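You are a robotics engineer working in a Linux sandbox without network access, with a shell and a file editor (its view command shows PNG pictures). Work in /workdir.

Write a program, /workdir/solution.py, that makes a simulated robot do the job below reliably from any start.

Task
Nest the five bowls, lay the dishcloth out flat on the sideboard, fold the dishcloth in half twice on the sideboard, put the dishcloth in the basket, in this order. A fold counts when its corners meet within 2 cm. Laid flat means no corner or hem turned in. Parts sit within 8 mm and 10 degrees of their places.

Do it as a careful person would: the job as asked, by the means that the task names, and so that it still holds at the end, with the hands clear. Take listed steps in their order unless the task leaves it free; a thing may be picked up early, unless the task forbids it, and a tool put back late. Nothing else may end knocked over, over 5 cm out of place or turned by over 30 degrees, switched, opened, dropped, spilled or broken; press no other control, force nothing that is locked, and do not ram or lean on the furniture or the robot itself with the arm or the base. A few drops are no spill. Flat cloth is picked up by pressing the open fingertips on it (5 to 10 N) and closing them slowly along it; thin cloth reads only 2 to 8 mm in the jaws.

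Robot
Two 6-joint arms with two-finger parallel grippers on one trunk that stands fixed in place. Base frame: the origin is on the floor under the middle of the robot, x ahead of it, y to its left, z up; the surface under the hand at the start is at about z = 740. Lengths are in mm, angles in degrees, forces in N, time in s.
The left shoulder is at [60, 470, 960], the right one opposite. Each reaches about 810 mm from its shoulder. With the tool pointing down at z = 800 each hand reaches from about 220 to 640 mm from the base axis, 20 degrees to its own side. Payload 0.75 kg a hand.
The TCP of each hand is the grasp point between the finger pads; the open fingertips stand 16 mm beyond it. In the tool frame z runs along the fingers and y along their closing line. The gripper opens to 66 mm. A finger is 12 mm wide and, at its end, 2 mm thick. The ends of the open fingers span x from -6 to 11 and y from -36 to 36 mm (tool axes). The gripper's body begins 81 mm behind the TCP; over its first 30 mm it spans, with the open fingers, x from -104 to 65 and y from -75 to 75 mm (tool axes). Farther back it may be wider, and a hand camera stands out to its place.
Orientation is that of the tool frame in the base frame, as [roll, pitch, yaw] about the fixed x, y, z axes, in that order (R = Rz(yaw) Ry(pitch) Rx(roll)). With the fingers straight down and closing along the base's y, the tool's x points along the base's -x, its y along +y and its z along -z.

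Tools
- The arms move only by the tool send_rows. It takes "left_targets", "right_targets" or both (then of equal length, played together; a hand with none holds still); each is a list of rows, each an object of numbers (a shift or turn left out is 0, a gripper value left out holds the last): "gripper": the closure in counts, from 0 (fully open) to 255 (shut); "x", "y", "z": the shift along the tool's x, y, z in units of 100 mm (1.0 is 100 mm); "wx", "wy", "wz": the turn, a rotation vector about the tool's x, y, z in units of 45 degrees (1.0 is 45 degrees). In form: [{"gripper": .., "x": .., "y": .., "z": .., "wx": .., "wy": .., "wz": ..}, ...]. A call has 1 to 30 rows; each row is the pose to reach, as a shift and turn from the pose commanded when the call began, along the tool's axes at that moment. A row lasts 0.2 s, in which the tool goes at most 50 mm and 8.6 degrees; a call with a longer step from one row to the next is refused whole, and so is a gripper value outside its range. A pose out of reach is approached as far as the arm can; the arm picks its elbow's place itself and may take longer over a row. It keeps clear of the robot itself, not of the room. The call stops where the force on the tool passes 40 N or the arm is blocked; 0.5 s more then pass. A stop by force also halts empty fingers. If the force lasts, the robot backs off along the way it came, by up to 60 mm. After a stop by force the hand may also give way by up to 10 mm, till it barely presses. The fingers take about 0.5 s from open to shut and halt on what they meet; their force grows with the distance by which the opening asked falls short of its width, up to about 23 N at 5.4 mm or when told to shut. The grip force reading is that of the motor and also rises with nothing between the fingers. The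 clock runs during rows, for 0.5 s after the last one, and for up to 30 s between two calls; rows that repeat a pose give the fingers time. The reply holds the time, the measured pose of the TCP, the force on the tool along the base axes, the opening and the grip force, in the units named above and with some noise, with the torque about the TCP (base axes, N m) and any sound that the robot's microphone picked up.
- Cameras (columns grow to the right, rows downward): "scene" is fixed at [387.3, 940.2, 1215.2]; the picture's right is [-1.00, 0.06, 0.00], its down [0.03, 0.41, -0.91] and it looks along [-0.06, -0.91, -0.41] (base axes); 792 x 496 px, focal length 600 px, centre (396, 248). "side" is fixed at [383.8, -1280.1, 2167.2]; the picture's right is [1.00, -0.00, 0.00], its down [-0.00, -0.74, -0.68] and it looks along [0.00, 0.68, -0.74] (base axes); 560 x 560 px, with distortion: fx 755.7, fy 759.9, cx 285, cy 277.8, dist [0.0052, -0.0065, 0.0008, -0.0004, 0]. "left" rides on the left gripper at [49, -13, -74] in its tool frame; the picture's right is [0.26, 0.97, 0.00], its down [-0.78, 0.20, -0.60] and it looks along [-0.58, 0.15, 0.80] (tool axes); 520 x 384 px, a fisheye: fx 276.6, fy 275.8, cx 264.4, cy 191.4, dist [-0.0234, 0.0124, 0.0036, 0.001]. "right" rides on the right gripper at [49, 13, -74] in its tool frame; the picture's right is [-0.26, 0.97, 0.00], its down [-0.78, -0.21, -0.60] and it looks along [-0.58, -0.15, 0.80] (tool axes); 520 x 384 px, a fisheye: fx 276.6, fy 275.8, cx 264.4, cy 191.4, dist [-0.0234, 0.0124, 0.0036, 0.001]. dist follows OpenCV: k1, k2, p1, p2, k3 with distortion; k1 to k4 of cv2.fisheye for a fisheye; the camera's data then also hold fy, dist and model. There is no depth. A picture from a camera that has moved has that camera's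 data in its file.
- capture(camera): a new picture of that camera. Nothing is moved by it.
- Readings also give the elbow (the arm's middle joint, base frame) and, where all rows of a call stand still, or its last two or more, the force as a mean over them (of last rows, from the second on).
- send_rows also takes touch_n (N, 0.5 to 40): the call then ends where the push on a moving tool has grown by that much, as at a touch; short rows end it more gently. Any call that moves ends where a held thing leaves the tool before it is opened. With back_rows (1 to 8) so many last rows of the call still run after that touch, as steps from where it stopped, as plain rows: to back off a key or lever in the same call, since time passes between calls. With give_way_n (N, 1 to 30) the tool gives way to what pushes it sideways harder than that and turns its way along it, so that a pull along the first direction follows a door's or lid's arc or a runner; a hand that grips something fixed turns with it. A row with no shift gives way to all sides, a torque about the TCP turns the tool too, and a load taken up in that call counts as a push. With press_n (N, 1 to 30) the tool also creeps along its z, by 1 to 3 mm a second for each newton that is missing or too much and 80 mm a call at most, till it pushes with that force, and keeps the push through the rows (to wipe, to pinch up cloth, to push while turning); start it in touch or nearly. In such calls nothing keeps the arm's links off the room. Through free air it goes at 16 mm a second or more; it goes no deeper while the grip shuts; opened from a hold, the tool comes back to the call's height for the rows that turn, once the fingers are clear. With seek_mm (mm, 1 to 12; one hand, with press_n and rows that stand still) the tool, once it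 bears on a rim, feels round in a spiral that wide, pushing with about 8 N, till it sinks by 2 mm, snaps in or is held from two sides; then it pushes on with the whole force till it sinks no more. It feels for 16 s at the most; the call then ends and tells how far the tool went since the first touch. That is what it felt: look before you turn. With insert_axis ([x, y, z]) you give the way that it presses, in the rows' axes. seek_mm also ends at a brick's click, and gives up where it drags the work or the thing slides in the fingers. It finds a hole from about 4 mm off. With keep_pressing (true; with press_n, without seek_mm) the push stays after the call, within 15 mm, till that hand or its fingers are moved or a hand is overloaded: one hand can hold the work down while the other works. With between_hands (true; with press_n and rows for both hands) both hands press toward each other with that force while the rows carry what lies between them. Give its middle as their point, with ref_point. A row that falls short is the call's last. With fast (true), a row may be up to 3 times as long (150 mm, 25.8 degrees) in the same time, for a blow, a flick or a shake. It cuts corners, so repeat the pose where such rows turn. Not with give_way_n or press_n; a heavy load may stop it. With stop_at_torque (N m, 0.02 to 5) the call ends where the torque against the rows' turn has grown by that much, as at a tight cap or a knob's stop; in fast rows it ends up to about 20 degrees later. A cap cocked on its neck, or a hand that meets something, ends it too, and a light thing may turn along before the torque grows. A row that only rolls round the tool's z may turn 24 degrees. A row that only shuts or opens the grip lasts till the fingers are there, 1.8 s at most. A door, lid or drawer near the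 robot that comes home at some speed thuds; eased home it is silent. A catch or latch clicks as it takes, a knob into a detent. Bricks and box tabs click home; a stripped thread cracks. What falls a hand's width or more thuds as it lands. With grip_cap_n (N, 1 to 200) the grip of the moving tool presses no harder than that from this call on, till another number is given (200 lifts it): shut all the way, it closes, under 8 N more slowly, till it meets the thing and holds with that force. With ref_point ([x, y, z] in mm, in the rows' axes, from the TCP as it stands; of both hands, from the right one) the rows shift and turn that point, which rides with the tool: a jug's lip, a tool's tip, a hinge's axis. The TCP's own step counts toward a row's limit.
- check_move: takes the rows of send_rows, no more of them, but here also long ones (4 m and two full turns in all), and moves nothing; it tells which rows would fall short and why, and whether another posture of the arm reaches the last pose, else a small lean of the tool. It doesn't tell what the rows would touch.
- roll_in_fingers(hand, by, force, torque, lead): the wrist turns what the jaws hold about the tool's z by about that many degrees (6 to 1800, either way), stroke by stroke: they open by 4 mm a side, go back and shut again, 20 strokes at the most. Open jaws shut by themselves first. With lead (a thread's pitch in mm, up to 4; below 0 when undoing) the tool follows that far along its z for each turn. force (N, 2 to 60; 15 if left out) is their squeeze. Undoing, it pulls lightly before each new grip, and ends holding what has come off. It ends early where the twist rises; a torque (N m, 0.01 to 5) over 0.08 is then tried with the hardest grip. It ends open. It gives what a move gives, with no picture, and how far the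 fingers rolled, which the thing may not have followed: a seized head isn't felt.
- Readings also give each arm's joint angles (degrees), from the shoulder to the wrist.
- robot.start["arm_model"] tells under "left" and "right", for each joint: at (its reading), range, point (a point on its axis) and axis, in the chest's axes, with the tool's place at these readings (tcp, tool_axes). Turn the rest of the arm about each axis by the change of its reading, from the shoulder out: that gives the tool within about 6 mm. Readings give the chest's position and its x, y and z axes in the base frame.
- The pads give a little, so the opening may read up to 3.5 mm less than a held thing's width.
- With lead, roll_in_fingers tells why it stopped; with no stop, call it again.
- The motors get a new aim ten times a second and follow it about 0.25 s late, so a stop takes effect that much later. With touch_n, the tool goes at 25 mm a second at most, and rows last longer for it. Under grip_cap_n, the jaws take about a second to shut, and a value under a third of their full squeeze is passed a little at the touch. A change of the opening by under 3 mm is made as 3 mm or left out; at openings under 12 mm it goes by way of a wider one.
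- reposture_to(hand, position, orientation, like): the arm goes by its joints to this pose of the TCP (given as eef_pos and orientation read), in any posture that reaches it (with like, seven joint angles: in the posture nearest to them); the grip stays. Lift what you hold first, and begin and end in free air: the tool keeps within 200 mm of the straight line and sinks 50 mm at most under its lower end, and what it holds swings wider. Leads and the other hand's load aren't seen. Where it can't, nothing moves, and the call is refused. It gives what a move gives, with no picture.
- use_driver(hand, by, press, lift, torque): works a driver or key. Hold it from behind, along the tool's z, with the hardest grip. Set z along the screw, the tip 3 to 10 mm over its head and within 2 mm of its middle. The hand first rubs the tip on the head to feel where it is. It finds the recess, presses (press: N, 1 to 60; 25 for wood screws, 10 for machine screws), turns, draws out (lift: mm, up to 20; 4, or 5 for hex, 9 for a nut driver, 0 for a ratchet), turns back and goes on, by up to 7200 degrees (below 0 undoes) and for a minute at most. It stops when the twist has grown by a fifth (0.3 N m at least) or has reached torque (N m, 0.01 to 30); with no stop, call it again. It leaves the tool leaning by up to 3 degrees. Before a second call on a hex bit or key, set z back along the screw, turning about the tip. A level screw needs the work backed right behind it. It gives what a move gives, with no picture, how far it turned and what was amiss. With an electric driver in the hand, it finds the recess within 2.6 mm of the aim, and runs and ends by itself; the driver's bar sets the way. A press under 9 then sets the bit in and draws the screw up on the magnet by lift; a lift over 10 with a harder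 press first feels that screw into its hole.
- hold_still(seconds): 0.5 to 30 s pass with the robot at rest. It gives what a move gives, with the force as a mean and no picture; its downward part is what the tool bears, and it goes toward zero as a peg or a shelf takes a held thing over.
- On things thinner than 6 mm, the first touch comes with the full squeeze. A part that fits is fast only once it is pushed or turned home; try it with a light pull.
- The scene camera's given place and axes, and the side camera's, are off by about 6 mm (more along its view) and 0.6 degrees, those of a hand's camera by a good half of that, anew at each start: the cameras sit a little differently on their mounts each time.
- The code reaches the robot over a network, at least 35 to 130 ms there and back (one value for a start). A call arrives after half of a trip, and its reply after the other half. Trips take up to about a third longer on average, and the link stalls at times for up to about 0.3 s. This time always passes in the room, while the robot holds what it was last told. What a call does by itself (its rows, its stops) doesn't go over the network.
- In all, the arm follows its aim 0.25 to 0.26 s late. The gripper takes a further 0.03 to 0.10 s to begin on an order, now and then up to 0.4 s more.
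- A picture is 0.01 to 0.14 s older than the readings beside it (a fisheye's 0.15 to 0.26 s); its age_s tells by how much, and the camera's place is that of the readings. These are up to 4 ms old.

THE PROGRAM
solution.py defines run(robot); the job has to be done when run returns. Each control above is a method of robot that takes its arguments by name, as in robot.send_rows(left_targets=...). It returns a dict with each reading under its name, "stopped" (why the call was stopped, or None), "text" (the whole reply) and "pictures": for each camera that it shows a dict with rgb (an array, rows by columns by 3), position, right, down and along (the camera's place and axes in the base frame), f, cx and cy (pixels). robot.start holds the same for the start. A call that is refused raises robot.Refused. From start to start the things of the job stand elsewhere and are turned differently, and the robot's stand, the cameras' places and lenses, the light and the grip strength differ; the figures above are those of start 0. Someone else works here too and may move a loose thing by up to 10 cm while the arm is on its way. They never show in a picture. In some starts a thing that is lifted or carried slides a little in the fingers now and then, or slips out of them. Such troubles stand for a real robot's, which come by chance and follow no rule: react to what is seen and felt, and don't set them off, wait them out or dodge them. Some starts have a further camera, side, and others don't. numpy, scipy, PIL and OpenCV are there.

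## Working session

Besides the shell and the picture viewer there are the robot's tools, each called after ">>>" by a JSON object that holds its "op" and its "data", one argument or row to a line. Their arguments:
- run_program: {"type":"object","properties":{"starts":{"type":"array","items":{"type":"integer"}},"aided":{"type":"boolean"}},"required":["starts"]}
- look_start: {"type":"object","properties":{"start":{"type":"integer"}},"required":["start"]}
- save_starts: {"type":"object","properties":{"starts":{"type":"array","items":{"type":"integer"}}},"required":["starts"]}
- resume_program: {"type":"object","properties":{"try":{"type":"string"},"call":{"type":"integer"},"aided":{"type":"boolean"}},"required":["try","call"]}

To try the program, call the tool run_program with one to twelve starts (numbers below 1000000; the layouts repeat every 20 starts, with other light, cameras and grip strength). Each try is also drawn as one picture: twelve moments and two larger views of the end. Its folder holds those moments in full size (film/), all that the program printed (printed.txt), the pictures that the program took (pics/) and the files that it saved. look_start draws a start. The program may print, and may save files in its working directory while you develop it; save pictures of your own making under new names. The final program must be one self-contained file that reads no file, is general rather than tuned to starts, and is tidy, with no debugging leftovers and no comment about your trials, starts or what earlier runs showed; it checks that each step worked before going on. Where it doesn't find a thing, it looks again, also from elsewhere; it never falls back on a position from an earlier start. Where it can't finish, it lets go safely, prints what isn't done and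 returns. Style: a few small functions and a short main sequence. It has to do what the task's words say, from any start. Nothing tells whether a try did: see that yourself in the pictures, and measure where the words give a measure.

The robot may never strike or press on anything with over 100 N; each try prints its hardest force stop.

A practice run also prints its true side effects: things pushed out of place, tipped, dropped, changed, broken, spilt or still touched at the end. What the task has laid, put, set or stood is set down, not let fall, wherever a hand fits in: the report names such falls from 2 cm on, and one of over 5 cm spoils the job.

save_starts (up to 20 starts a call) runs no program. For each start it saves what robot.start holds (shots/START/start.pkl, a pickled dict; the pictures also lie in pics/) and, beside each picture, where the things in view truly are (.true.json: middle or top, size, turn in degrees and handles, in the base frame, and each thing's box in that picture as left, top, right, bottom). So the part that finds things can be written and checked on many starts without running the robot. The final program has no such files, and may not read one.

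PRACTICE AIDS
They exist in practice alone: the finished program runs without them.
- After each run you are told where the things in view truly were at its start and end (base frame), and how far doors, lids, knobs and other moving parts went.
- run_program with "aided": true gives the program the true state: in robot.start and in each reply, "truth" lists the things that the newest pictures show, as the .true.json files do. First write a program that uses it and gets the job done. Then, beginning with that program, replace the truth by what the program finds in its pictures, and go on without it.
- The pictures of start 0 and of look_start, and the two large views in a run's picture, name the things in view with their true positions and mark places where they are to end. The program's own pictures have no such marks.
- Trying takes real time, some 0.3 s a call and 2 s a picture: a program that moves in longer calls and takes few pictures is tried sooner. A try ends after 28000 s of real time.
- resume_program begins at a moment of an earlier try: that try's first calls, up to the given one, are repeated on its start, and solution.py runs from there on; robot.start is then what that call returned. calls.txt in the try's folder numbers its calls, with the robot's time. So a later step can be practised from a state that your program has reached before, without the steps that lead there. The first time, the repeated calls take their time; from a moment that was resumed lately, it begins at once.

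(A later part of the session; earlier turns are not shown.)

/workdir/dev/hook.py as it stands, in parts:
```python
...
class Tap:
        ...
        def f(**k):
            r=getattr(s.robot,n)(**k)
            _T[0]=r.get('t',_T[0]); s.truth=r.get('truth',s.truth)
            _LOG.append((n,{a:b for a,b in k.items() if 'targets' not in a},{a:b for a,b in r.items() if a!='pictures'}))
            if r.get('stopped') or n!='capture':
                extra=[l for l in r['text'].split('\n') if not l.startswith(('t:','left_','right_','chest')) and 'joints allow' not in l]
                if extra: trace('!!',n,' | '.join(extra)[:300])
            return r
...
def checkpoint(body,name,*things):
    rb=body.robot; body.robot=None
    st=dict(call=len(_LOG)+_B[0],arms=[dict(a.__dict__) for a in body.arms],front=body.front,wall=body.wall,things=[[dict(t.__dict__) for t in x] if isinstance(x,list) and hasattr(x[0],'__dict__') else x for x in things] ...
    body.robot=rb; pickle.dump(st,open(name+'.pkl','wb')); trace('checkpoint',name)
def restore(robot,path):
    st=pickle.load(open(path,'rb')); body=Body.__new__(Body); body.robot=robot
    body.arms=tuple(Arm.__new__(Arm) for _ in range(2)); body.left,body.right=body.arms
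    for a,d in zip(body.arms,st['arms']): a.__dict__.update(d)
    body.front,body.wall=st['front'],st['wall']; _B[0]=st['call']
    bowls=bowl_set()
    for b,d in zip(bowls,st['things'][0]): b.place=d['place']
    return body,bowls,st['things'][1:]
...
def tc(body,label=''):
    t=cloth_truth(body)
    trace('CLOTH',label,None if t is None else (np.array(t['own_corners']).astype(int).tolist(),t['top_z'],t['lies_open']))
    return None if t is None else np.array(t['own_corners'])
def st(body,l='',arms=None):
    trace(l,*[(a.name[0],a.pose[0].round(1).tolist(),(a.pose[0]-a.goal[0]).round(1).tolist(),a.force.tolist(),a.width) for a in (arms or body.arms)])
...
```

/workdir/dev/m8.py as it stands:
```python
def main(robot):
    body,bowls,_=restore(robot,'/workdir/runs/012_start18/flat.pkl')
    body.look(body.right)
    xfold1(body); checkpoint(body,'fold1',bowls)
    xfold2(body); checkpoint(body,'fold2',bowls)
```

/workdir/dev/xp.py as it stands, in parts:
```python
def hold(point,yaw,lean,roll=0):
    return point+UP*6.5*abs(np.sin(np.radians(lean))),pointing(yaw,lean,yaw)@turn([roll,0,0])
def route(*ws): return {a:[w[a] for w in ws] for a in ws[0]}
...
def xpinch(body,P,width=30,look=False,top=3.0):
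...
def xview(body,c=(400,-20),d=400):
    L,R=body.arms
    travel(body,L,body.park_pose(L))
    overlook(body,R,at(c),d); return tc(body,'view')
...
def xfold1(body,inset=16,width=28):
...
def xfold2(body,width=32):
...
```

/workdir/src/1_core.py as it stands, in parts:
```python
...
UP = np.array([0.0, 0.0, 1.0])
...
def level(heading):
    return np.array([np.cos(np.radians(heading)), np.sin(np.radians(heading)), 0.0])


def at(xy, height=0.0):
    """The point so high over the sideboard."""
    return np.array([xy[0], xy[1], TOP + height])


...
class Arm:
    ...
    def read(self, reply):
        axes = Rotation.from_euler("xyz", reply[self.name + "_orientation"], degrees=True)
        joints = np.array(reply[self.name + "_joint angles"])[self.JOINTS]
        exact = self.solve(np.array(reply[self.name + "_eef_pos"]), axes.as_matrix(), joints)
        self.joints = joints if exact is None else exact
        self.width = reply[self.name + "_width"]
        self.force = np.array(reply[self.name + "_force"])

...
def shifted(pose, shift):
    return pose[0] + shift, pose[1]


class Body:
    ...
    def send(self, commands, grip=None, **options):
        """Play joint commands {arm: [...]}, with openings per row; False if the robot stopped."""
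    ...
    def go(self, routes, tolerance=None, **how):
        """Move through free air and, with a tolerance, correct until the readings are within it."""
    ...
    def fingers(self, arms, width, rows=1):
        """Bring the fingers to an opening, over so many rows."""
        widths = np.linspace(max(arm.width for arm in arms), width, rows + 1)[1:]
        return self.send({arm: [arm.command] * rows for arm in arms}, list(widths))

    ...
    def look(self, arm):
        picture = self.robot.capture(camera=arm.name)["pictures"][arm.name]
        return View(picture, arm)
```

```bash
cd /workdir && cat dev/hook.py dev/xp.py dev/m1.py dev/m8.py dev/build.sh dev/tlog.py dev/views.py dev/mont.py
```

```text
# ---- development hook
import pickle, os, sys, traceback, time
_LOG=[]; _T=[0.0]; _B=[0]; _TR=open('trace.txt','w') if os.path.exists('solution.py') and os.path.exists('printed.txt') else sys.stdout
np.set_printoptions(linewidth=200,suppress=True)
def trace(*a): print('%.0f #%d'%(_T[0],len(_LOG)+_B[0]),*a,file=_TR,flush=True)
class Tap:
    def __init__(s,robot): s.robot=robot; s.start=robot.start; s.Refused=robot.Refused; s.truth=None
    def __getattr__(s,n):
        def f(**k):
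            r=getattr(s.robot,n)(**k)
            _T[0]=r.get('t',_T[0]); s.truth=r.get('truth',s.truth)
            _LOG.append((n,{a:b for a,b in k.items() if 'targets' not in a},{a:b for a,b in r.items() if a!='pictures'}))
            if r.get('stopped') or n!='capture':
                extra=[l for l in r['text'].split('\n') if not l.startswith(('t:','left_','right_','chest')) and 'joints allow' not in l]
                if extra: trace('!!',n,' | '.join(extra)[:300])
            return r
        return f
_VIEWS=[]
_look=Body.look
def _look2(self,arm):
    v=_look(self,arm); _VIEWS.append((len(_LOG),arm.name,v.joints,v.width,v.eye,v.axes,v.tool)); return v
Body.look=_look2
def checkpoint(body,name,*things):
    rb=body.robot; body.robot=None
    st=dict(call=len(_LOG)+_B[0],arms=[dict(a.__dict__) for a in body.arms],front=body.front,wall=body.wall,things=[[dict(t.__dict__) for t in x] if isinstance(x,list) and hasattr(x[0],'__dict__') else x for x in things])
    body.robot=rb; pickle.dump(st,open(name+'.pkl','wb')); trace('checkpoint',name)
def restore(robot,path):
    st=pickle.load(open(path,'rb')); body=Body.__new__(Body); body.robot=robot
    body.arms=tuple(Arm.__new__(Arm) for _ in range(2)); body.left,body.right=body.arms
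    for a,d in zip(body.arms,st['arms']): a.__dict__.update(d)
    body.front,body.wall=st['front'],st['wall']; _B[0]=st['call']
    bowls=bowl_set()
    for b,d in zip(bowls,st['things'][0]): b.place=d['place']
    return body,bowls,st['things'][1:]
def run(robot):
    try: main(Tap(robot))
    except Exception:
        trace(traceback.format_exc()[-900:]); print(traceback.format_exc()[-300:])
    pickle.dump((_LOG,_VIEWS),open('log.pkl','wb')); pickle.dump(_CMD,open('cmd.pkl','wb'))
def cloth_truth(body,cam='left'):
    rb=body.robot
    for t in rb.truth or []:
        if t['name']=='dishcloth': return t
def tc(body,label=''):
    t=cloth_truth(body)
    trace('CLOTH',label,None if t is None else (np.array(t['own_corners']).astype(int).tolist(),t['top_z'],t['lies_open']))
    return None if t is None else np.array(t['own_corners'])
def st(body,l='',arms=None):
    trace(l,*[(a.name[0],a.pose[0].round(1).tolist(),(a.pose[0]-a.goal[0]).round(1).tolist(),a.force.tolist(),a.width) for a in (arms or body.arms)])
_CMD=[]
_send=Body.send
def _send2(self,commands,grip=None,**o):
    r=_send(self,commands,grip,**o)
    rep=_LOG[-1][2]
    for a in commands: _CMD.append((len(_LOG)+_B[0],a.name,a.command,a.aim,a.joints,a.force,np.array(rep[a.name+'_moment']),a.chain(a.joints)[2]))
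    return r
Body.send=_send2
def hold(point,yaw,lean,roll=0):
    return point+UP*6.5*abs(np.sin(np.radians(lean))),pointing(yaw,lean,yaw)@turn([roll,0,0])
def route(*ws): return {a:[w[a] for w in ws] for a in ws[0]}
def bearing(v): return np.degrees(np.arctan2(v[1],v[0]))
def xtouch(body,P,force=7,top=3.0):
    arms=list(P); depth={a:top for a in arms}
    for k in range(8):
        body.go({a:[shifted(P[a],depth[a]*UP)] for a in arms},speed=30,rest=2)
        soft=[a for a in arms if a.force[2]<force]
        if not soft: break
        for a in soft: depth[a]-=3
    st(body,'touch',arms); return {a:a.pose[0][2]-P[a][0][2] for a in arms}
def xclose(body,arms,width):
    body.send({a:[a.command]*3 for a in arms},[width*.7,width*.45,0])
def xpinch(body,P,width=30,look=False,top=3.0):
    arms=list(P)
    for a in arms: travel(body,a,shifted(P[a],70*UP),width=width)
    body.go({a:[shifted(P[a],20*UP)] for a in arms},speed=80,tolerance=1.2)
    dz=xtouch(body,P,8,top)
    if look: [body.look(a) for a in arms]
    xclose(body,arms,width); st(body,'shut',arms)
    if look: [body.look(a) for a in arms]
    tc(body,'shut')
    return dz
def xview(body,c=(400,-20),d=400):
    L,R=body.arms
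    travel(body,L,body.park_pose(L))
    overlook(body,R,at(c),d); return tc(body,'view')
def xflat(body):
    L,R=arms=body.arms
    body.look(L); T=tc(body)
    if T is None: T=xview(body)
    C={L:at(T[3]),R:at(T[2])}
    P={a:hold(C[a]-level(45*a.side)*12,-45*a.side,22) for a in arms}
    xpinch(body,P)
    Y=5
    def both(x,h,w=161,yaw=-45,lean=20): return {a:hold(at((x,Y+a.side*w),h),yaw*a.side,lean) for a in arms}
    body.go({a:[shifted(P[a],40*UP)] for a in arms},speed=60)
    body.go(route(both(450,290,150),both(300,280)),speed=110,rest=6); tc(body,'hang')
    body.go(route(both(305,255),both(415,140),both(520,28),both(545,12)),speed=80); st(body,'laid'); tc(body,'laid')
    body.fingers(arms,22)
    body.go(route(both(545,40)),speed=60); T=tc(body,'released'); body.fingers(arms,0)
    P=both(549,0,165,lean=15)
    body.go({a:[shifted(P[a],20*UP)] for a in arms},speed=60); xtouch(body,P,6)
    body.go({a:[shifted(P[a],60*UP)] for a in arms},speed=60); tc(body,'pressed')
    xview(body,(420,0),430)


def xfold1(body,inset=16,width=28):
    L,R=arms=body.arms
    C=tc(body)
    mid={L:at((C[0]+C[3])/2),R:at((C[1]+C[2])/2)}
    along=unit(mid[L]-mid[R]); yaw=bearing(along)-90
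    P={a:hold(mid[a]-along*a.side*inset,yaw-90*a.side,10) for a in arms}
    xpinch(body,P,width,look=True)
    w=np.linalg.norm(P[L][0]-P[R][0])/2-1
    def both(x,h): return {a:hold(at((x,5+a.side*w),h),-90*a.side,10) for a in arms}
    body.go({a:[shifted(P[a],80*UP)] for a in arms},speed=60); tc(body,'up'); body.robot.capture(camera='scene')
    body.go({a:[shifted(P[a],165*UP)] for a in arms},speed=60); 
    body.go(route(both(510,165)),speed=80,rest=4); tc(body,'hang'); body.robot.capture(camera='scene'); body.look(L); body.look(R)
    body.go(route(both(500,142),both(460,122)),speed=70); tc(body,'touch'); body.robot.capture(camera='scene'); body.look(L); body.look(R)
    body.go(route(both(345,25),both(312,10)),speed=70); tc(body,'laid'); body.look(L); body.look(R)
    body.fingers(arms,22); tc(body,'open')
    body.go(route(both(312,70)),speed=60);  body.fingers(arms,50); body.look(L); body.look(R); tc(body,'up')
    xview(body,(370,0),400)
def xfold2(body,width=32):
    L,R=body.arms
    C=tc(body)
    l,r=at((C[0]+C[3])/2),at((C[1]+C[2])/2); along=unit(l-r); out=np.cross(along,UP); yaw=bearing(out)
    P={R:hold((l+r)/2-out*66,yaw,10)}
    xpinch(body,P,width,look=True,top=6)
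    x=375
    def one(y,h): return {R:hold(at((x,y),h),0,12)}
    overlook(body,L,at((400,150)),330)
    body.go({R:[shifted(P[R],100*UP)]},speed=60); tc(body,'up'); body.look(L)
    body.go(route(one(25,205)),speed=60,rest=4); tc(body,'hang'); body.look(L); body.look(R)
    body.go(route(one(20,182),one(-15,162)),speed=70); tc(body,'touch'); body.look(L)
    body.go(route(one(-160,28),one(-190,12)),speed=70); tc(body,'laid'); body.look(R)
    body.fingers([R],26); tc(body,'open')
    body.go(route(one(-190,70)),speed=60);  body.fingers([R],50); body.look(R); tc(body,'up')
    xview(body,(370,-100),300)
def main(robot):
    body=Body(robot); bowls=bowl_set()
    for arm in body.arms: body.begin(arm)
    calibrate(body,bowls,survey(body))
    trace([a.offset.round(1) for a in body.arms],round(body.front,1),round(body.wall,1))
    checkpoint(body,'cal',bowls)
    nest_bowls(body,bowls)
    checkpoint(body,'nested',bowls)
    slide_nest(body,bowls,320)
    view=overlook(body,body.left,at(bowls[0].place,50),190)
    for b in bowls: trace('slid',b.name,find_bowl(view,b,bowls),b.place.round(1))
    checkpoint(body,'slid',bowls)
def main(robot):
    body,bowls,_=restore(robot,'/workdir/runs/012_start18/flat.pkl')
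    body.look(body.right)
    xfold1(body); checkpoint(body,'fold1',bowls)
    xfold2(body); checkpoint(body,'fold2',bowls)
#!/bin/sh
cd /workdir; cat src/[1-8]_*.py dev/hook.py dev/xp.py dev/$1 > solution.py; python3 -m py_compile solution.py; date
import pickle,sys,numpy as np
log,V=pickle.load(open('/workdir/runs/%s/log.pkl'%sys.argv[1],'rb'))
last=None
for i,(n,k,r) in enumerate(log):
    t=[t for t in r.get('truth',[]) if t['name']=='dishcloth']
    s=(np.array(t[0]['own_corners']).astype(int).tolist(),t[0]['top_z']) if t else None
    if s!=last: print(i+1,n,r.get('t'),s)
    last=s
"""load the views of a run: views(run) -> list of View-like"""
from load import *
from PIL import Image
class RV(View):
    def __init__(s,path,rec):
        pic=json.load(open(path[:-4]+'.json')); pic=pic.get('camera_data',pic); pic['rgb']=np.array(Image.open(path).convert('RGB'))
        s.path=path; s.raw=pic['rgb']; s.rec=rec
        class A: pass
        a=A(); a.joints=rec[2]; a.width=rec[3]; a.name=rec[1]; a.side=1 if rec[1]=='left' else -1
        View.__init__(s,pic,a)
    def place(s): s.eye,s.axes,s.tool=s.rec[4:7]
def views(run):
    import os
    d='/workdir/runs/'+run; log,V=pickle.load(open(d+'/log.pkl','rb'))
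    fs=[f for f in sorted(glob.glob(d+'/pics/*.png')) if ('left' in f[-9:] or 'right' in f[-10:])]
    fs=fs[len(fs)-len(V):]
    return [RV(f,r) for f,r in zip(fs,V)],log
def topview(v,x0=240,x1=650,y0=-300,y1=200,h=1,res=1.0,img=None):
    X,Y=np.meshgrid(np.arange(x1,x0,-res),np.arange(y1,y0,-res),indexing='ij')
    P=np.stack([X,Y,np.full(X.shape,TOP+h)],-1)
    return sample(v.raw if img is None else img,v.pixels(P))
def save(path,ims,cols):
    h=max(i.shape[0] for i in ims); w=max(i.shape[1] for i in ims); rows=-(-len(ims)//cols)
    out=np.zeros((h*rows,w*cols,3),np.uint8)
    for k,i in enumerate(ims):
        if i.ndim==2: i=np.dstack([i.astype(np.uint8)*(255 if i.dtype==bool else 1)]*3)
        out[k//cols*h:k//cols*h+i.shape[0],k%cols*w:k%cols*w+i.shape[1]]=np.clip(i,0,255)
    Image.fromarray(out).save(path)
import sys,cv2,numpy as np,os
def mont(ims,out,cols=3,w=520):
    L=[]
    for im,name in ims:
        im=cv2.resize(im,(w,int(im.shape[0]*w/im.shape[1])),interpolation=cv2.INTER_AREA if im.shape[1]>w else cv2.INTER_CUBIC)
        cv2.putText(im,name,(8,20),0,0.55,(0,255,255),2); L.append(im)
    h=max(i.shape[0] for i in L)
    L=[np.vstack([i,np.zeros((h-i.shape[0],w,3),np.uint8)]) for i in L]
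    while len(L)%cols: L.append(L[0]*0)
    cv2.imwrite(out,np.vstack([np.hstack(L[i:i+cols]) for i in range(0,len(L),cols)]),[cv2.IMWRITE_JPEG_QUALITY,92])
if __name__=='__main__':
    out,cols,w=sys.argv[1],int(sys.argv[2]),int(sys.argv[3])
    mont([(cv2.imread(f),os.path.basename(f)[:-4]) for f in sys.argv[4:]],out,cols,w)
```

View /workdir/start0/pics/000_scene.png

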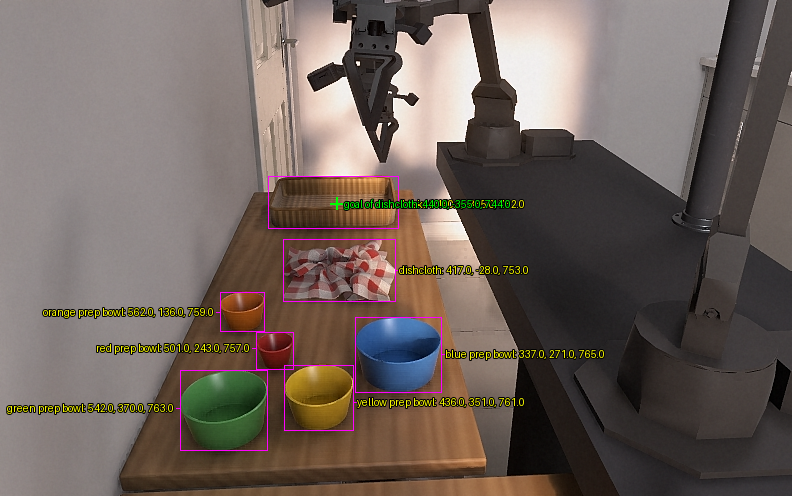

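```bash
cd /workdir && ls runs/014_start18 runs/014_start18/pics && cat runs/014_start18/trace.txt | cut -c1-260 && cat shots/0/pics/*scene*.true.json 2>/dev/null | head -c 3000; ls shots/0
```

```text
runs/014_start18:
calls.txt
cmd.pkl
film
film.png
log.pkl
pics
printed.txt
solution.py
trace.txt

runs/014_start18/pics:
195_right.json
195_right.png
196_right.json
196_right.png
209_left.json
209_left.png
210_right.json
210_right.png
212_left.json
212_left.png
213_right.json
213_right.png
0 #161 CLOTH  ([[291, 198, 741], [289, -161, 741], [562, -166, 747], [566, 183, 741]], 749.0, 1.0)
274 #172 touch ('l', [430.1, 174.5, 744.0], [1.8, -0.0, 5.9], [-4.5, 2.7, 8.8], 28.0) ('r', [427.5, -144.0, 744.8], [1.9, 3.5, 6.6], [-2.6, -3.8, 9.3], 28.1)
281 #175 shut ('l', [431.1, 173.7, 743.8], [2.7, -0.8, 5.7], [-4.1, 3.1, 9.3], 1.4) ('r', [428.6, -141.9, 744.5], [3.0, 5.6, 6.4], [-5.5, -3.6, 8.6], 0.0)
281 #177 CLOTH shut ([[297, 197, 742], [302, -164, 741], [565, -168, 747], [564, 184, 741]], 752.0, 1.0)
283 #178 !! send_rows stopped in row 4 (left hand): the held thing left the tool; the commanded pose is now the measured one
283 #178 Traceback (most recent call last):
  File "solution.py", line 805, in run
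    try: main(Tap(robot))
         ~~~~^^^^^^^^^^^^
  File "solution.py", line 911, in main
    xfold1(body); checkpoint(body,'fold1',bowls)
    ~~~~~~^^^^^^
  File "solution.py", line 884, in xfold1
    body.go({a:[shifted(P[a],80*UP)] for a in arms},speed=60); tc(body,'up'); body.robot.capture(camera='scene')
    ~~~~~~~^^^^^^^^^^^^^^^^^^^^^^^^^^^^^^^^^^^^^^^^^^^^^^^^^^
  File "solution.py", line 240, in go
    raise Unfinished("an arm met something on its way")
<run_path>.Unfinished: an arm met something on its way

{"time_s": 0.0, "things": [{"name": "blue prep bowl", "centre": [337.0, 271.0, 765.0], "size": [112.0, 110.0, 50.0], "yaw": -92.0, "tilt": 0, "foot_top_z": [740.0, 790.0], "box": [355, 317, 441, 392]}, {"name": "green prep bowl", "centre": [542.0, 370.0, 763.0], "size": [96.0, 95.0, 47.0], "yaw": -90.0, "tilt": 0, "foot_top_z": [740.0, 787.0], "box": [180, 370, 267, 450]}, {"name": "yellow prep bowl", "centre": [436.0, 351.0, 761.0], "size": [81.0, 80.0, 43.0], "yaw": -90.0, "tilt": 0, "foot_top_z": [740.0, 783.0], "box": [284, 365, 353, 430]}, {"name": "orange prep bowl", "centre": [562.0, 136.0, 759.0], "size": [65.0, 64.0, 39.0], "yaw": -85.0, "tilt": 0, "foot_top_z": [740.0, 779.0], "box": [220, 292, 264, 331]}, {"name": "red prep bowl", "centre": [501.0, 243.0, 757.0], "size": [50.0, 49.0, 35.0], "yaw": -108.0, "tilt": 0, "foot_top_z": [740.0, 775.0], "box": [256, 332, 293, 369]}, {"name": "dishcloth", "centre": [417.0, -28.0, 753.0], "corners": [[337.0, 77.0, 741.0], [332.0, -116.0, 741.0], [520.0, -131.0, 751.0], [513.0, 60.0, 741.0]], "top_z": 788.0, "own_corners": [[337.0, 77.0, 741.0], [332.0, -116.0, 741.0], [520.0, -131.0, 751.0], [513.0, 60.0, 741.0]], "lies_open": 0.4, "box": [283, 239, 395, 301]}, {"name": "sideboard", "top": [448.0, -30.0,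 740.0], "size": [928.0, 384.0], "yaw": 90.0}, {"name": "cloth basket", "top": [440.0, -355.0, 744.0], "size": [204.0, 254.0], "yaw": -90.0}, {"name": "basket", "centre": [440.0, -355.0, 762.0], "size": [220.0, 270.0, 45.0], "yaw": -90.0, "tilt": 0, "foot_top_z": [740.0, 785.0], "box": [268, 176, 398, 228]}]}pics
start.pkl
```

```bash
cd /workdir && python3 - <<'E'
s=open('dev/xp.py').read()
s=s.replace("body.send({a:[a.command]*3 for a in arms},[width*.7,width*.45,0])","ws=list(np.arange(width-9,13,-9))+[0]; body.send({a:[a.command]*len(ws) for a in arms},ws)")
s=s.replace("def xfold1(body,inset=16,width=28):","def xfold1(body,inset=20,width=62):")
s=s.replace("def xfold2(body,width=32):","def xfold2(body,width=62):")
open('dev/xp.py','w').write(s)
E
sh dev/build.sh m8.py
```

```text
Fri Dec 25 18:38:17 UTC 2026
```

>>> {"op": "resume_program", "data": {
  "try": "012_start18",
  "call": 160,
  "aided": true
}}

```text
start 18: the program ran to its end; ended at 355 s after 70 calls; force stops 0; side effects: none; picture: runs/015_start18/film.png
truly, at the start (base frame, mm): blue prep bowl middle [361.0, 168.0, 765.0], turned -100.0 degrees; green prep bowl middle [542.0, 362.0, 763.0], turned -95.0 degrees; yellow prep bowl middle [396.0, 384.0, 761.0], turned -90.0 degrees; orange prep bowl middle [585.0, 124.0, 759.0], turned -90.0 degrees; red prep bowl middle [557.0, 233.0, 757.0], turned -62.0 degrees; dishcloth middle [417.0, -27.0, 753.0], its own corners [[337.0, 77.0, 741.0], [332.0, -116.0, 741.0], [520.0, -131.0, 751.0], [513.0, 61.0, 741.0]], 40% lying open; sideboard top [448.0, -30.0, 740.0], turned 90.0 degrees; cloth basket top [440.0, -355.0, 744.0], turned -90.0 degrees; basket middle [440.0, -355.0, 762.0], turned -90.0 degrees
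truly, at the end (base frame, mm): blue prep bowl middle [361.0, 317.0, 765.0], turned -99.0 degrees; green prep bowl middle [361.0, 319.0, 767.0], turned -89.0 degrees; yellow prep bowl middle [359.0, 320.0, 769.0], turned -88.0 degrees; orange prep bowl middle [357.0, 318.0, 771.0], turned -164.0 degrees; red prep bowl middle [358.0, 317.0, 773.0], turned -56.0 degrees; dishcloth middle [370.0, 34.0, 743.0], its own corners [[422.0, 216.0, 741.0], [407.0, -141.0, 741.0], [445.0, -141.0, 741.0], [436.0, 212.0, 741.0]], 56% lying open; sideboard top [448.0, -30.0, 740.0], turned 90.0 degrees; cloth basket top [440.0, -355.0, 744.0], turned -90.0 degrees; basket middle [440.0, -355.0, 762.0], turned -90.0 degrees
```

```bash
cd /workdir && cat runs/015_start18/trace.txt | cut -c1-220; ls runs/015_start18/pics/*.png | wc -l; python3 dev/mont.py v/a.jpg 4 400 $(ls runs/015_start18/pics/*.png | head -16)
```

```text
0 #161 CLOTH  ([[291, 198, 741], [289, -161, 741], [562, -166, 747], [566, 183, 741]], 749.0, 1.0)
271 #169 touch ('l', [428.8, 168.6, 743.9], [0.5, -1.9, 8.8], [-5.1, 4.7, 13.1], 62.3) ('r', [425.2, -141.6, 744.6], [-0.5, 1.9, 6.5], [-4.5, -4.9, 10.2], 62.0)
279 #172 shut ('l', [431.6, 166.7, 743.8], [3.3, -3.9, 8.7], [-5.3, 2.7, 11.7], 1.9) ('r', [425.8, -138.6, 744.5], [0.1, 4.9, 6.4], [-1.3, -2.5, 10.4], 6.5)
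279 #174 CLOTH shut ([[335, 204, 742], [321, -156, 741], [553, -160, 741], [538, 196, 741]], 766.0, 0.85)
282 #175 CLOTH up ([[359, 198, 744], [367, -161, 741], [519, -158, 741], [506, 195, 741]], 835.0, 0.59)
287 #178 CLOTH hang ([[519, 189, 804], [501, -169, 800], [518, -162, 767], [537, 186, 809]], 921.0, 0.15)
289 #182 CLOTH touch ([[471, 190, 761], [454, -168, 752], [499, -164, 741], [496, 187, 765]], 876.0, 0.21)
293 #186 CLOTH laid ([[416, 188, 741], [408, -171, 741], [447, -171, 741], [430, 184, 741]], 768.0, 0.55)
295 #189 CLOTH open ([[416, 187, 741], [408, -171, 741], [447, -171, 741], [431, 184, 741]], 767.0, 0.57)
297 #193 CLOTH up ([[416, 188, 741], [408, -171, 741], [447, -171, 741], [431, 184, 741]], 769.0, 0.57)
305 #196 CLOTH view ([[416, 188, 741], [408, -171, 741], [447, -171, 741], [431, 184, 741]], 769.0, 0.57)
305 #196 checkpoint fold1
305 #196 CLOTH  ([[416, 188, 741], [408, -171, 741], [447, -171, 741], [431, 184, 741]], 769.0, 0.57)
323 #209 touch ('r', [363.2, 11.6, 744.9], [3.7, 4.8, 15.8], [-4.4, -6.3, 10.1], 62.2)
330 #211 shut ('r', [365.7, 12.6, 744.3], [6.2, 5.9, 15.1], [-1.5, -6.0, 7.5], 0.0)
330 #212 CLOTH shut ([[421, 216, 741], [405, -138, 741], [444, -139, 741], [435, 213, 741]], 769.0, 0.55)
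336 #215 CLOTH up ([[422, 216, 741], [407, -141, 741], [445, -141, 741], [436, 212, 741]], 769.0, 0.56)
340 #217 CLOTH hang ([[422, 216, 741], [407, -141, 741], [445, -141, 741], [436, 212, 741]], 769.0, 0.56)
342 #220 CLOTH touch ([[422, 216, 741], [407, -141, 741], [445, -141, 741], [436, 212, 741]], 769.0, 0.56)
346 #222 CLOTH laid ([[422, 216, 741], [407, -141, 741], [445, -141, 741], [436, 212, 741]], 769.0, 0.56)
347 #224 CLOTH open ([[422, 216, 741], [407, -141, 741], [445, -141, 741], [436, 212, 741]], 769.0, 0.56)
350 #227 CLOTH up ([[422, 216, 741], [407, -141, 741], [445, -141, 741], [436, 212, 741]], 769.0, 0.56)
355 #230 CLOTH view ([[422, 216, 741], [407, -141, 741], [445, -141, 741], [436, 212, 741]], 769.0, 0.56)
355 #230 checkpoint fold2
28
```

View /workdir/v/a.jpg

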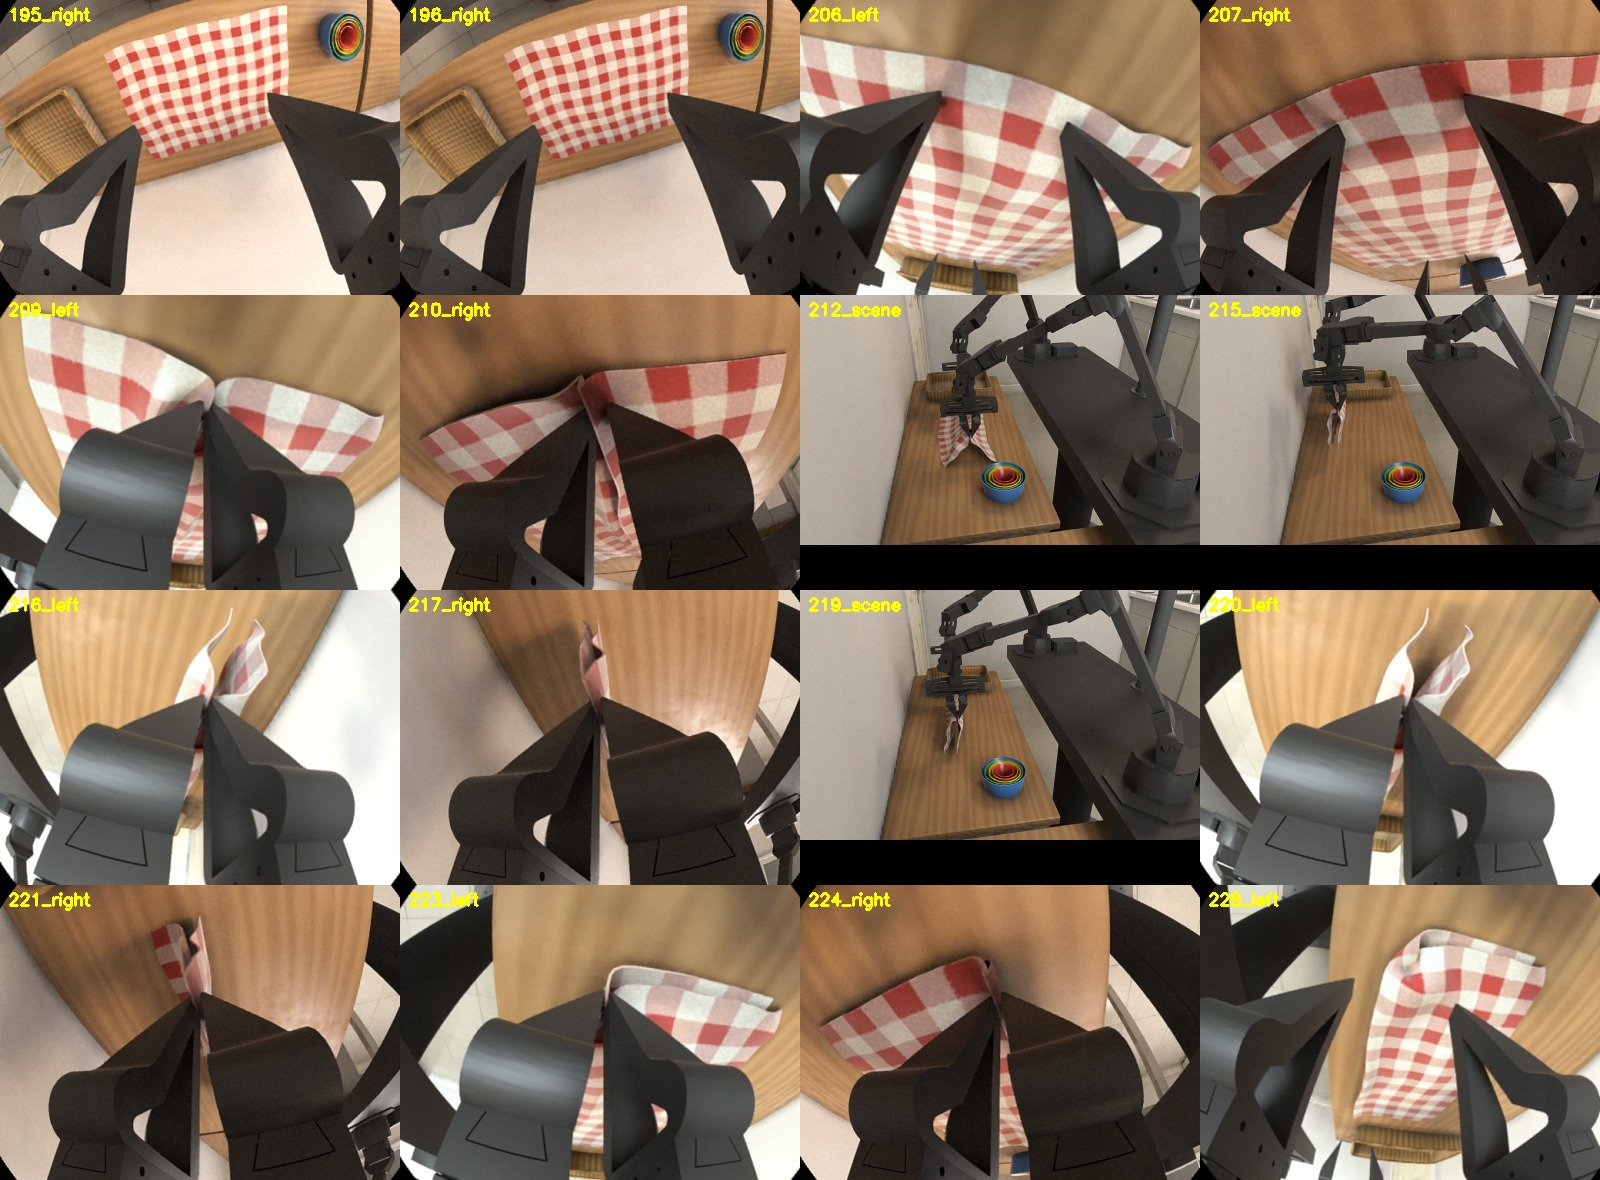

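```bash
cd /workdir && ls runs/015_start18/pics/*.png | tail -12 | xargs -n1 basename | tr '\n' ' '; P=runs/015_start18/pics; python3 dev/mont.py v/a.jpg 3 520 $P/210_right.png $P/224_right.png $(ls $P/*.png | tail -12 | head -7)
```

```text
229_right.png 233_right.png 248_right.png 250_right.png 252_left.png 254_left.png 257_left.png 258_right.png 260_left.png 262_right.png 266_right.png 269_right.png 
```

View /workdir/v/a.jpg

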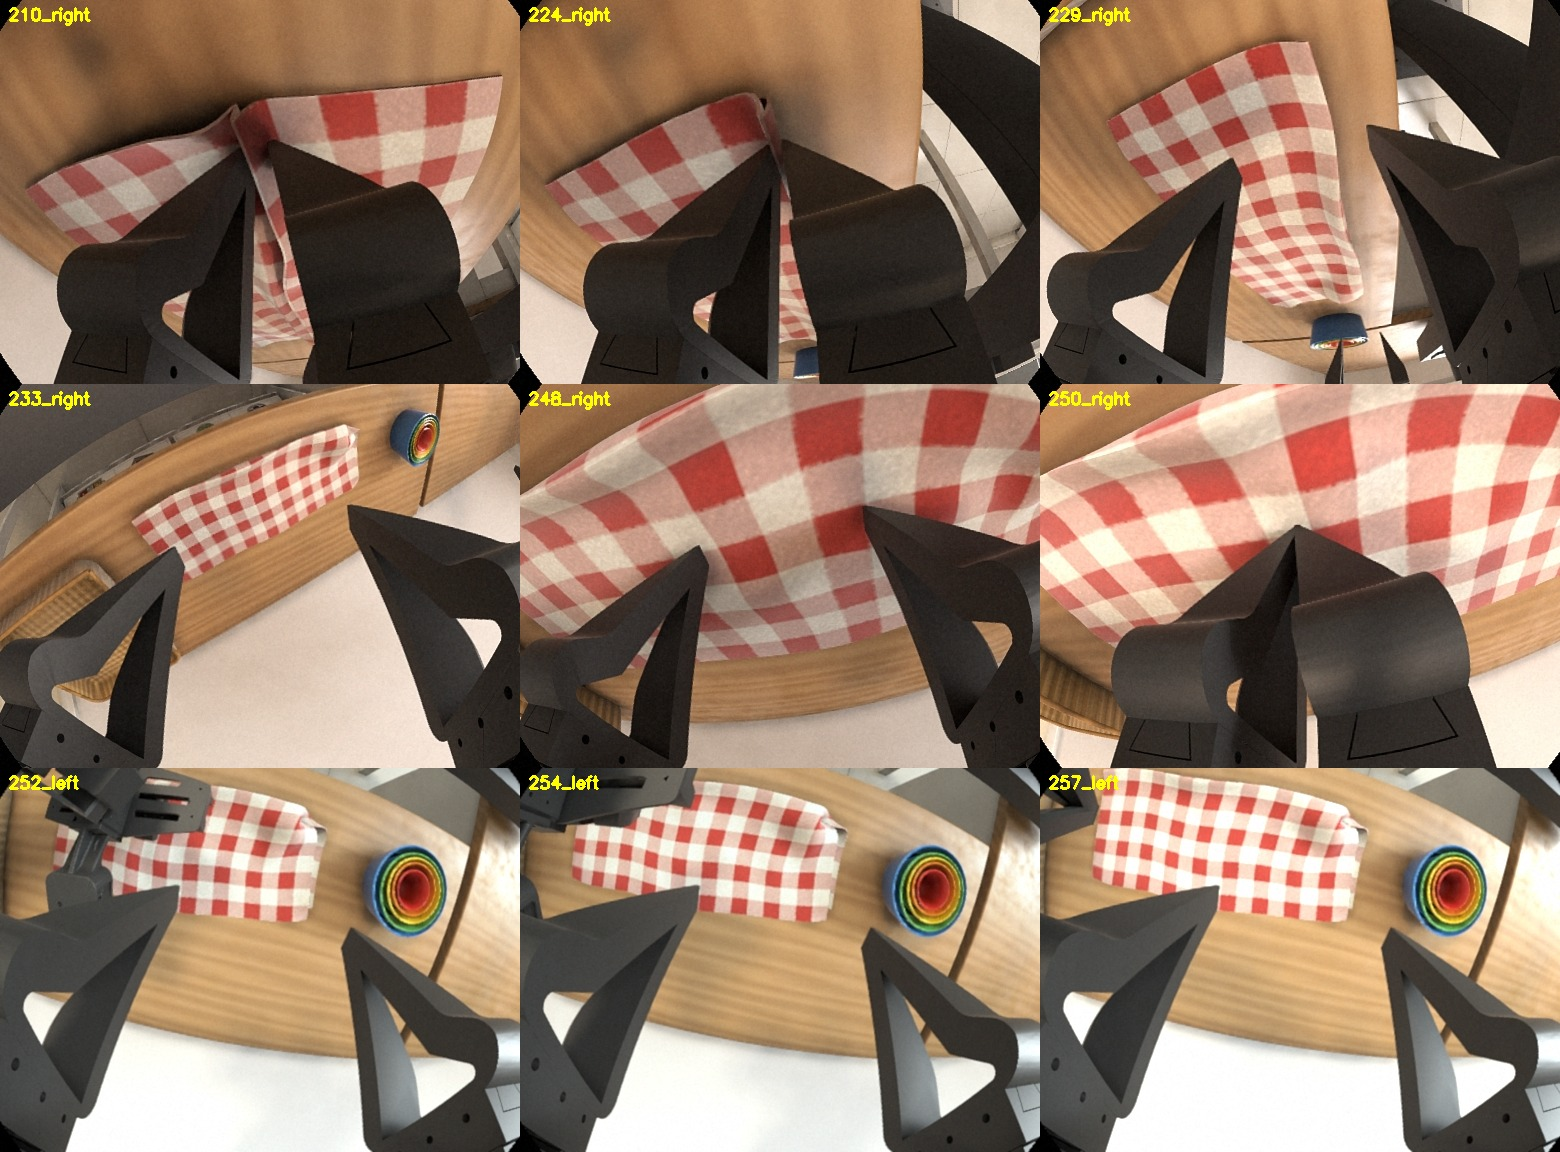

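```bash
cd /workdir
python3 - <<'E'
s=open('dev/xp.py').read()
s=s.replace("ws=list(np.arange(width-9,13,-9))+[0]; body.send({a:[a.command]*len(ws) for a in arms},ws)","ws=list(np.arange(width-9,13,-8.5))+[0] if width>31 else [width*.7,width*.45,0]; body.send({a:[a.command]*len(ws) for a in arms},ws)")
s+='''
def zfold1(body):
    L,R=arms=body.arms
    T=tc(body)
    C={L:at(T[3]),R:at(T[2])}
    P={a:hold(C[a]-level(45*a.side)*12,-45*a.side,22) for a in arms}
    xpinch(body,P)
    Y=5
    def both(x,h,w=161,yaw=-45,lean=20): return {a:hold(at((x,Y+a.side*w),h),yaw*a.side,lean) for a in arms}
    body.go({a:[shifted(P[a],40*UP)] for a in arms},speed=60)
    body.go(route(both(520,150),both(520,280)),speed=110,rest=6); tc(body,'hang'); body.robot.capture(camera='scene'); body.look(L); body.look(R)
    body.go(route(both(515,252),both(450,225)),speed=70); tc(body,'touch'); body.robot.capture(camera='scene')
    body.go(route(both(310,135)),speed=70); tc(body,'dragged'); body.robot.capture(camera='scene')
    body.go(route(both(335,125)),speed=70); T=tc(body,'apex'); body.look(L); body.look(R)
    x=(T[0][0]+T[1][0])/2-15
    body.go(route(both(x-75,108),both(x-35,75)),speed=70); tc(body,'down'); body.robot.capture(camera='scene'); body.look(L); body.look(R)
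    body.go(route(both(x-10,38),both(x,14)),speed=50); st(body,'laid'); tc(body,'laid'); body.look(L); body.look(R)
    body.fingers(arms,22); tc(body,'open')
    body.go(route(both(x,50)),speed=60); T=tc(body,'released'); body.look(L); body.look(R); body.robot.capture(camera='scene')
    xview(body,(400,0),380)
'''
open('dev/xp.py','w').write(s)
open('dev/m9.py','w').write('''def main(robot):
    body,bowls,_=restore(robot,'/workdir/runs/012_start18/flat.pkl')
    body.look(body.right)
    zfold1(body); checkpoint(body,'fold1',bowls)
''')
E
sh dev/build.sh m9.py
```

```text
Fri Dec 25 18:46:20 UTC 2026
```

>>> {"op": "resume_program", "data": {
  "try": "012_start18",
  "call": 160,
  "aided": true
}}

```text
start 18: the program ran to its end; ended at 305 s after 37 calls; force stops 0; side effects: none; picture: runs/016_start18/film.png
truly, at the start (base frame, mm): blue prep bowl middle [361.0, 168.0, 765.0], turned -100.0 degrees; green prep bowl middle [542.0, 362.0, 763.0], turned -95.0 degrees; yellow prep bowl middle [396.0, 384.0, 761.0], turned -90.0 degrees; orange prep bowl middle [585.0, 124.0, 759.0], turned -90.0 degrees; red prep bowl middle [557.0, 233.0, 757.0], turned -62.0 degrees; dishcloth middle [417.0, -27.0, 753.0], its own corners [[337.0, 77.0, 741.0], [332.0, -116.0, 741.0], [520.0, -131.0, 751.0], [513.0, 61.0, 741.0]], 40% lying open; sideboard top [448.0, -30.0, 740.0], turned 90.0 degrees; cloth basket top [440.0, -355.0, 744.0], turned -90.0 degrees; basket middle [440.0, -355.0, 762.0], turned -90.0 degrees
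truly, at the end (base frame, mm): blue prep bowl middle [361.0, 317.0, 765.0], turned -99.0 degrees; green prep bowl middle [361.0, 319.0, 767.0], turned -89.0 degrees; yellow prep bowl middle [359.0, 320.0, 769.0], turned -88.0 degrees; orange prep bowl middle [357.0, 318.0, 771.0], turned -164.0 degrees; red prep bowl middle [358.0, 317.0, 773.0], turned -56.0 degrees; dishcloth middle [416.0, 17.0, 743.0], its own corners [[461.0, 212.0, 741.0], [487.0, -144.0, 741.0], [479.0, -168.0, 753.0], [475.0, 176.0, 741.0]], 54% lying open; sideboard top [448.0, -30.0, 740.0], turned 90.0 degrees; cloth basket top [440.0, -355.0, 744.0], turned -90.0 degrees; basket middle [440.0, -355.0, 762.0], turned -90.0 degrees
```

```bash
cd /workdir && cat runs/016_start18/trace.txt | cut -c1-220; python3 dev/mont.py v/a.jpg 4 400 $(ls runs/016_start18/pics/*.png | tail -16)
```

```text
0 #161 CLOTH  ([[291, 198, 741], [289, -161, 741], [562, -166, 747], [566, 183, 741]], 749.0, 1.0)
270 #169 touch ('l', [561.7, 172.7, 745.2], [4.2, -1.8, 8.7], [-9.8, 3.7, 8.0], 30.1) ('r', [556.9, -153.0, 746.3], [3.4, 4.5, 9.9], [-6.7, -5.2, 9.1], 30.0)
277 #170 shut ('l', [564.7, 172.8, 745.0], [7.2, -1.8, 8.5], [-4.0, 1.1, 6.6], 1.8) ('r', [558.2, -150.3, 746.2], [4.7, 7.2, 9.8], [-1.8, -0.8, 8.2], 2.2)
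277 #170 CLOTH shut ([[307, 196, 741], [310, -164, 741], [551, -160, 754], [565, 170, 741]], 757.0, 1.0)
283 #172 CLOTH hang ([[501, 210, 773], [493, -147, 753], [513, -163, 1029], [522, 163, 1014]], 1030.0, 0.18)
286 #176 CLOTH touch ([[488, 212, 741], [501, -148, 741], [442, -165, 975], [452, 164, 964]], 977.0, 0.26)
290 #178 CLOTH dragged ([[463, 213, 741], [487, -144, 741], [303, -163, 891], [314, 165, 877]], 893.0, 0.66)
291 #180 CLOTH apex ([[463, 213, 741], [487, -144, 741], [328, -163, 881], [337, 165, 865]], 883.0, 0.58)
294 #183 CLOTH down ([[461, 212, 741], [487, -144, 741], [419, -164, 830], [427, 165, 814]], 831.0, 0.47)
296 #187 laid ('l', [460.6, 166.1, 758.0], [0.6, 0.1, 1.7], [-6.1, 4.0, 2.3], 1.8) ('r', [459.2, -153.9, 758.6], [-0.8, 2.1, 2.3], [-4.7, -3.8, 3.3], 2.0)
296 #187 CLOTH laid ([[461, 212, 741], [487, -144, 741], [453, -163, 768], [462, 164, 754]], 769.0, 0.53)
298 #190 CLOTH open ([[461, 212, 741], [487, -144, 741], [468, -161, 766], [475, 176, 741]], 766.0, 0.54)
299 #191 CLOTH released ([[461, 212, 741], [487, -144, 741], [479, -168, 753], [475, 176, 741]], 759.0, 0.54)
305 #197 CLOTH view ([[461, 212, 741], [487, -144, 741], [479, -168, 753], [475, 176, 741]], 759.0, 0.54)
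305 #197 checkpoint fold1
```

View /workdir/v/a.jpg

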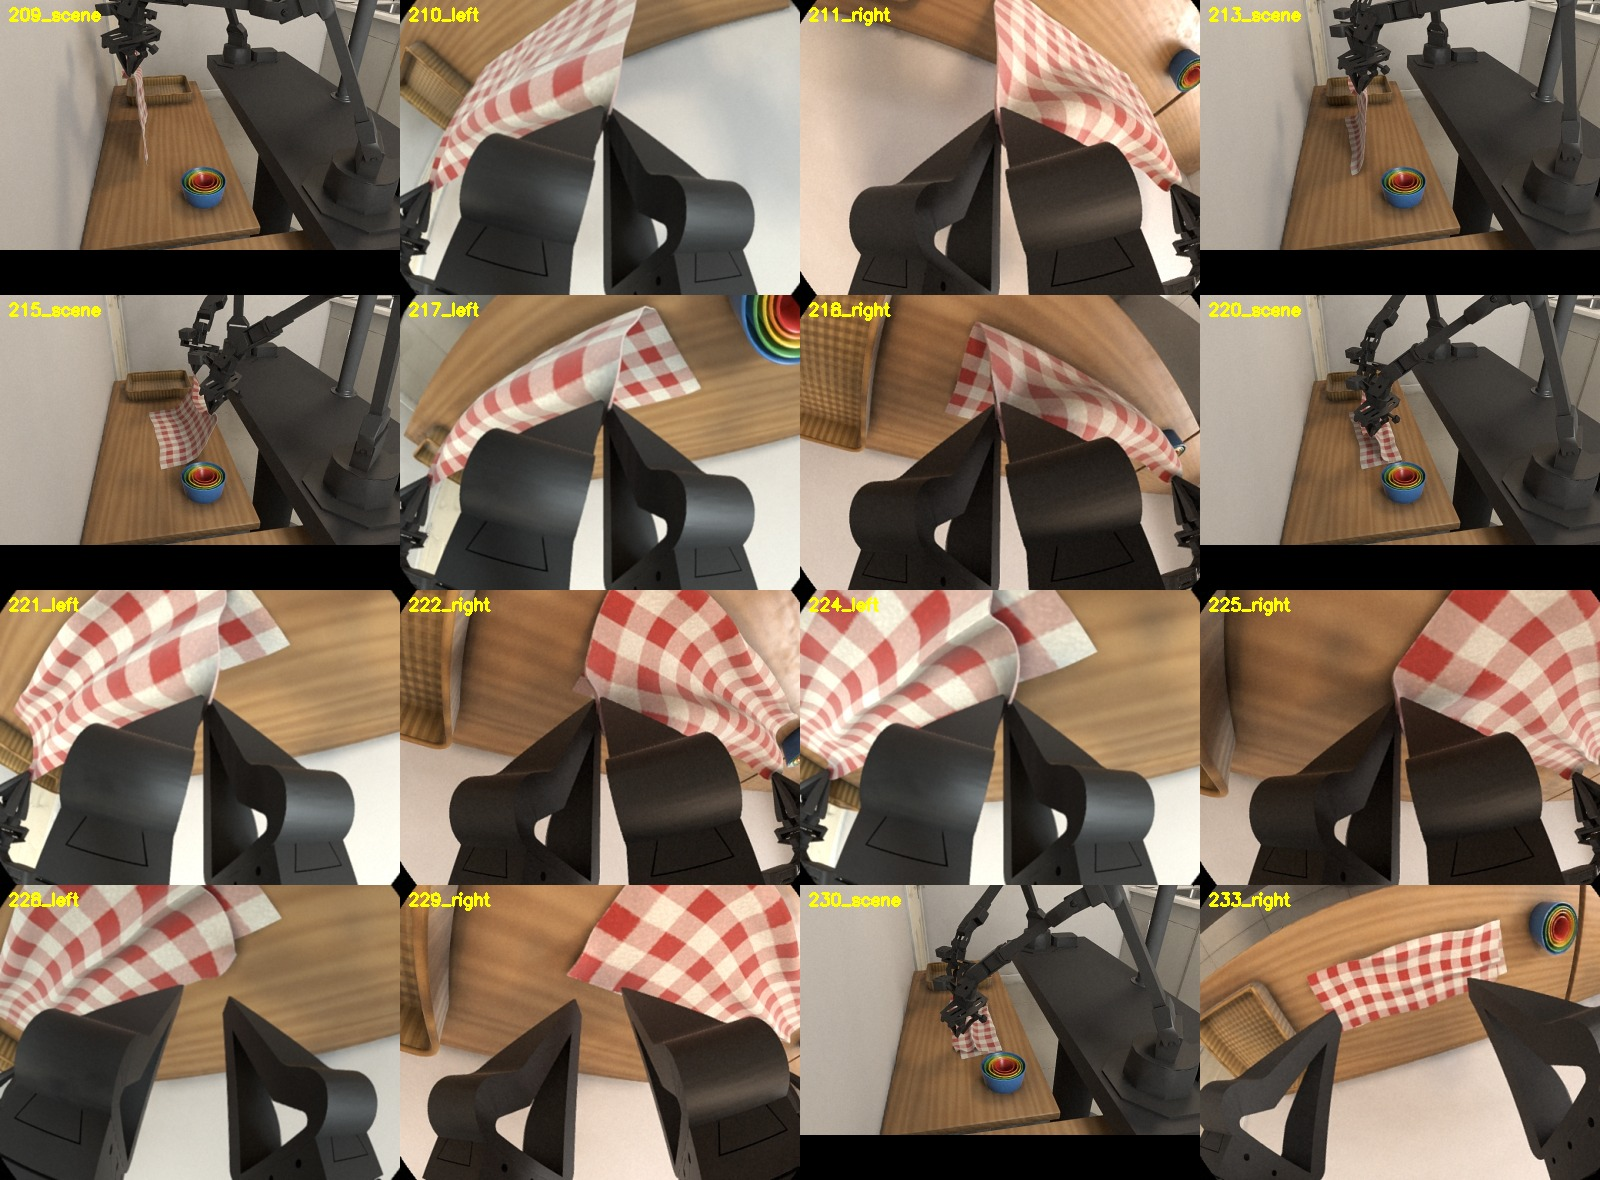

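```bash
cd /workdir && python3 - <<'E'
import cv2,numpy as np
def crop(f,x,y,w=170,h=130,k=3):
    im=cv2.imread(f); print(f,im is not None)
    return cv2.resize(im[y:y+h,x:x+w],None,fx=k,fy=k,interpolation=cv2.INTER_CUBIC)
import glob
P='runs/016_start18/pics/'
print(sorted(f[len(P):] for f in glob.glob(P+'*.png')))
ims=[crop(P+'228_left.png',200,0),crop(P+'224_left.png',190,40),crop(P+'210_left.png',180,70),crop('runs/015_start18/pics/209_left.png',350,90),crop(P+'229_right.png',190,60),crop(P+'211_right.png',180,70)]
cv2.imwrite('v/a.jpg',np.vstack([np.hstack(ims[:3]),np.hstack(ims[3:])]))
E
```

```text
['195_right.png', '196_right.png', '209_scene.png', '210_left.png', '211_right.png', '213_scene.png', '215_scene.png', '217_left.png', '218_right.png', '220_scene.png', '221_left.png', '222_right.png', '224_left.png', '225_right.png', '228_left.png', '229_right.png', '230_scene.png', '233_right.png']
runs/016_start18/pics/228_left.png True
runs/016_start18/pics/224_left.png True
runs/016_start18/pics/210_left.png True
runs/015_start18/pics/209_left.png True
runs/016_start18/pics/229_right.png True
runs/016_start18/pics/211_right.png True
```

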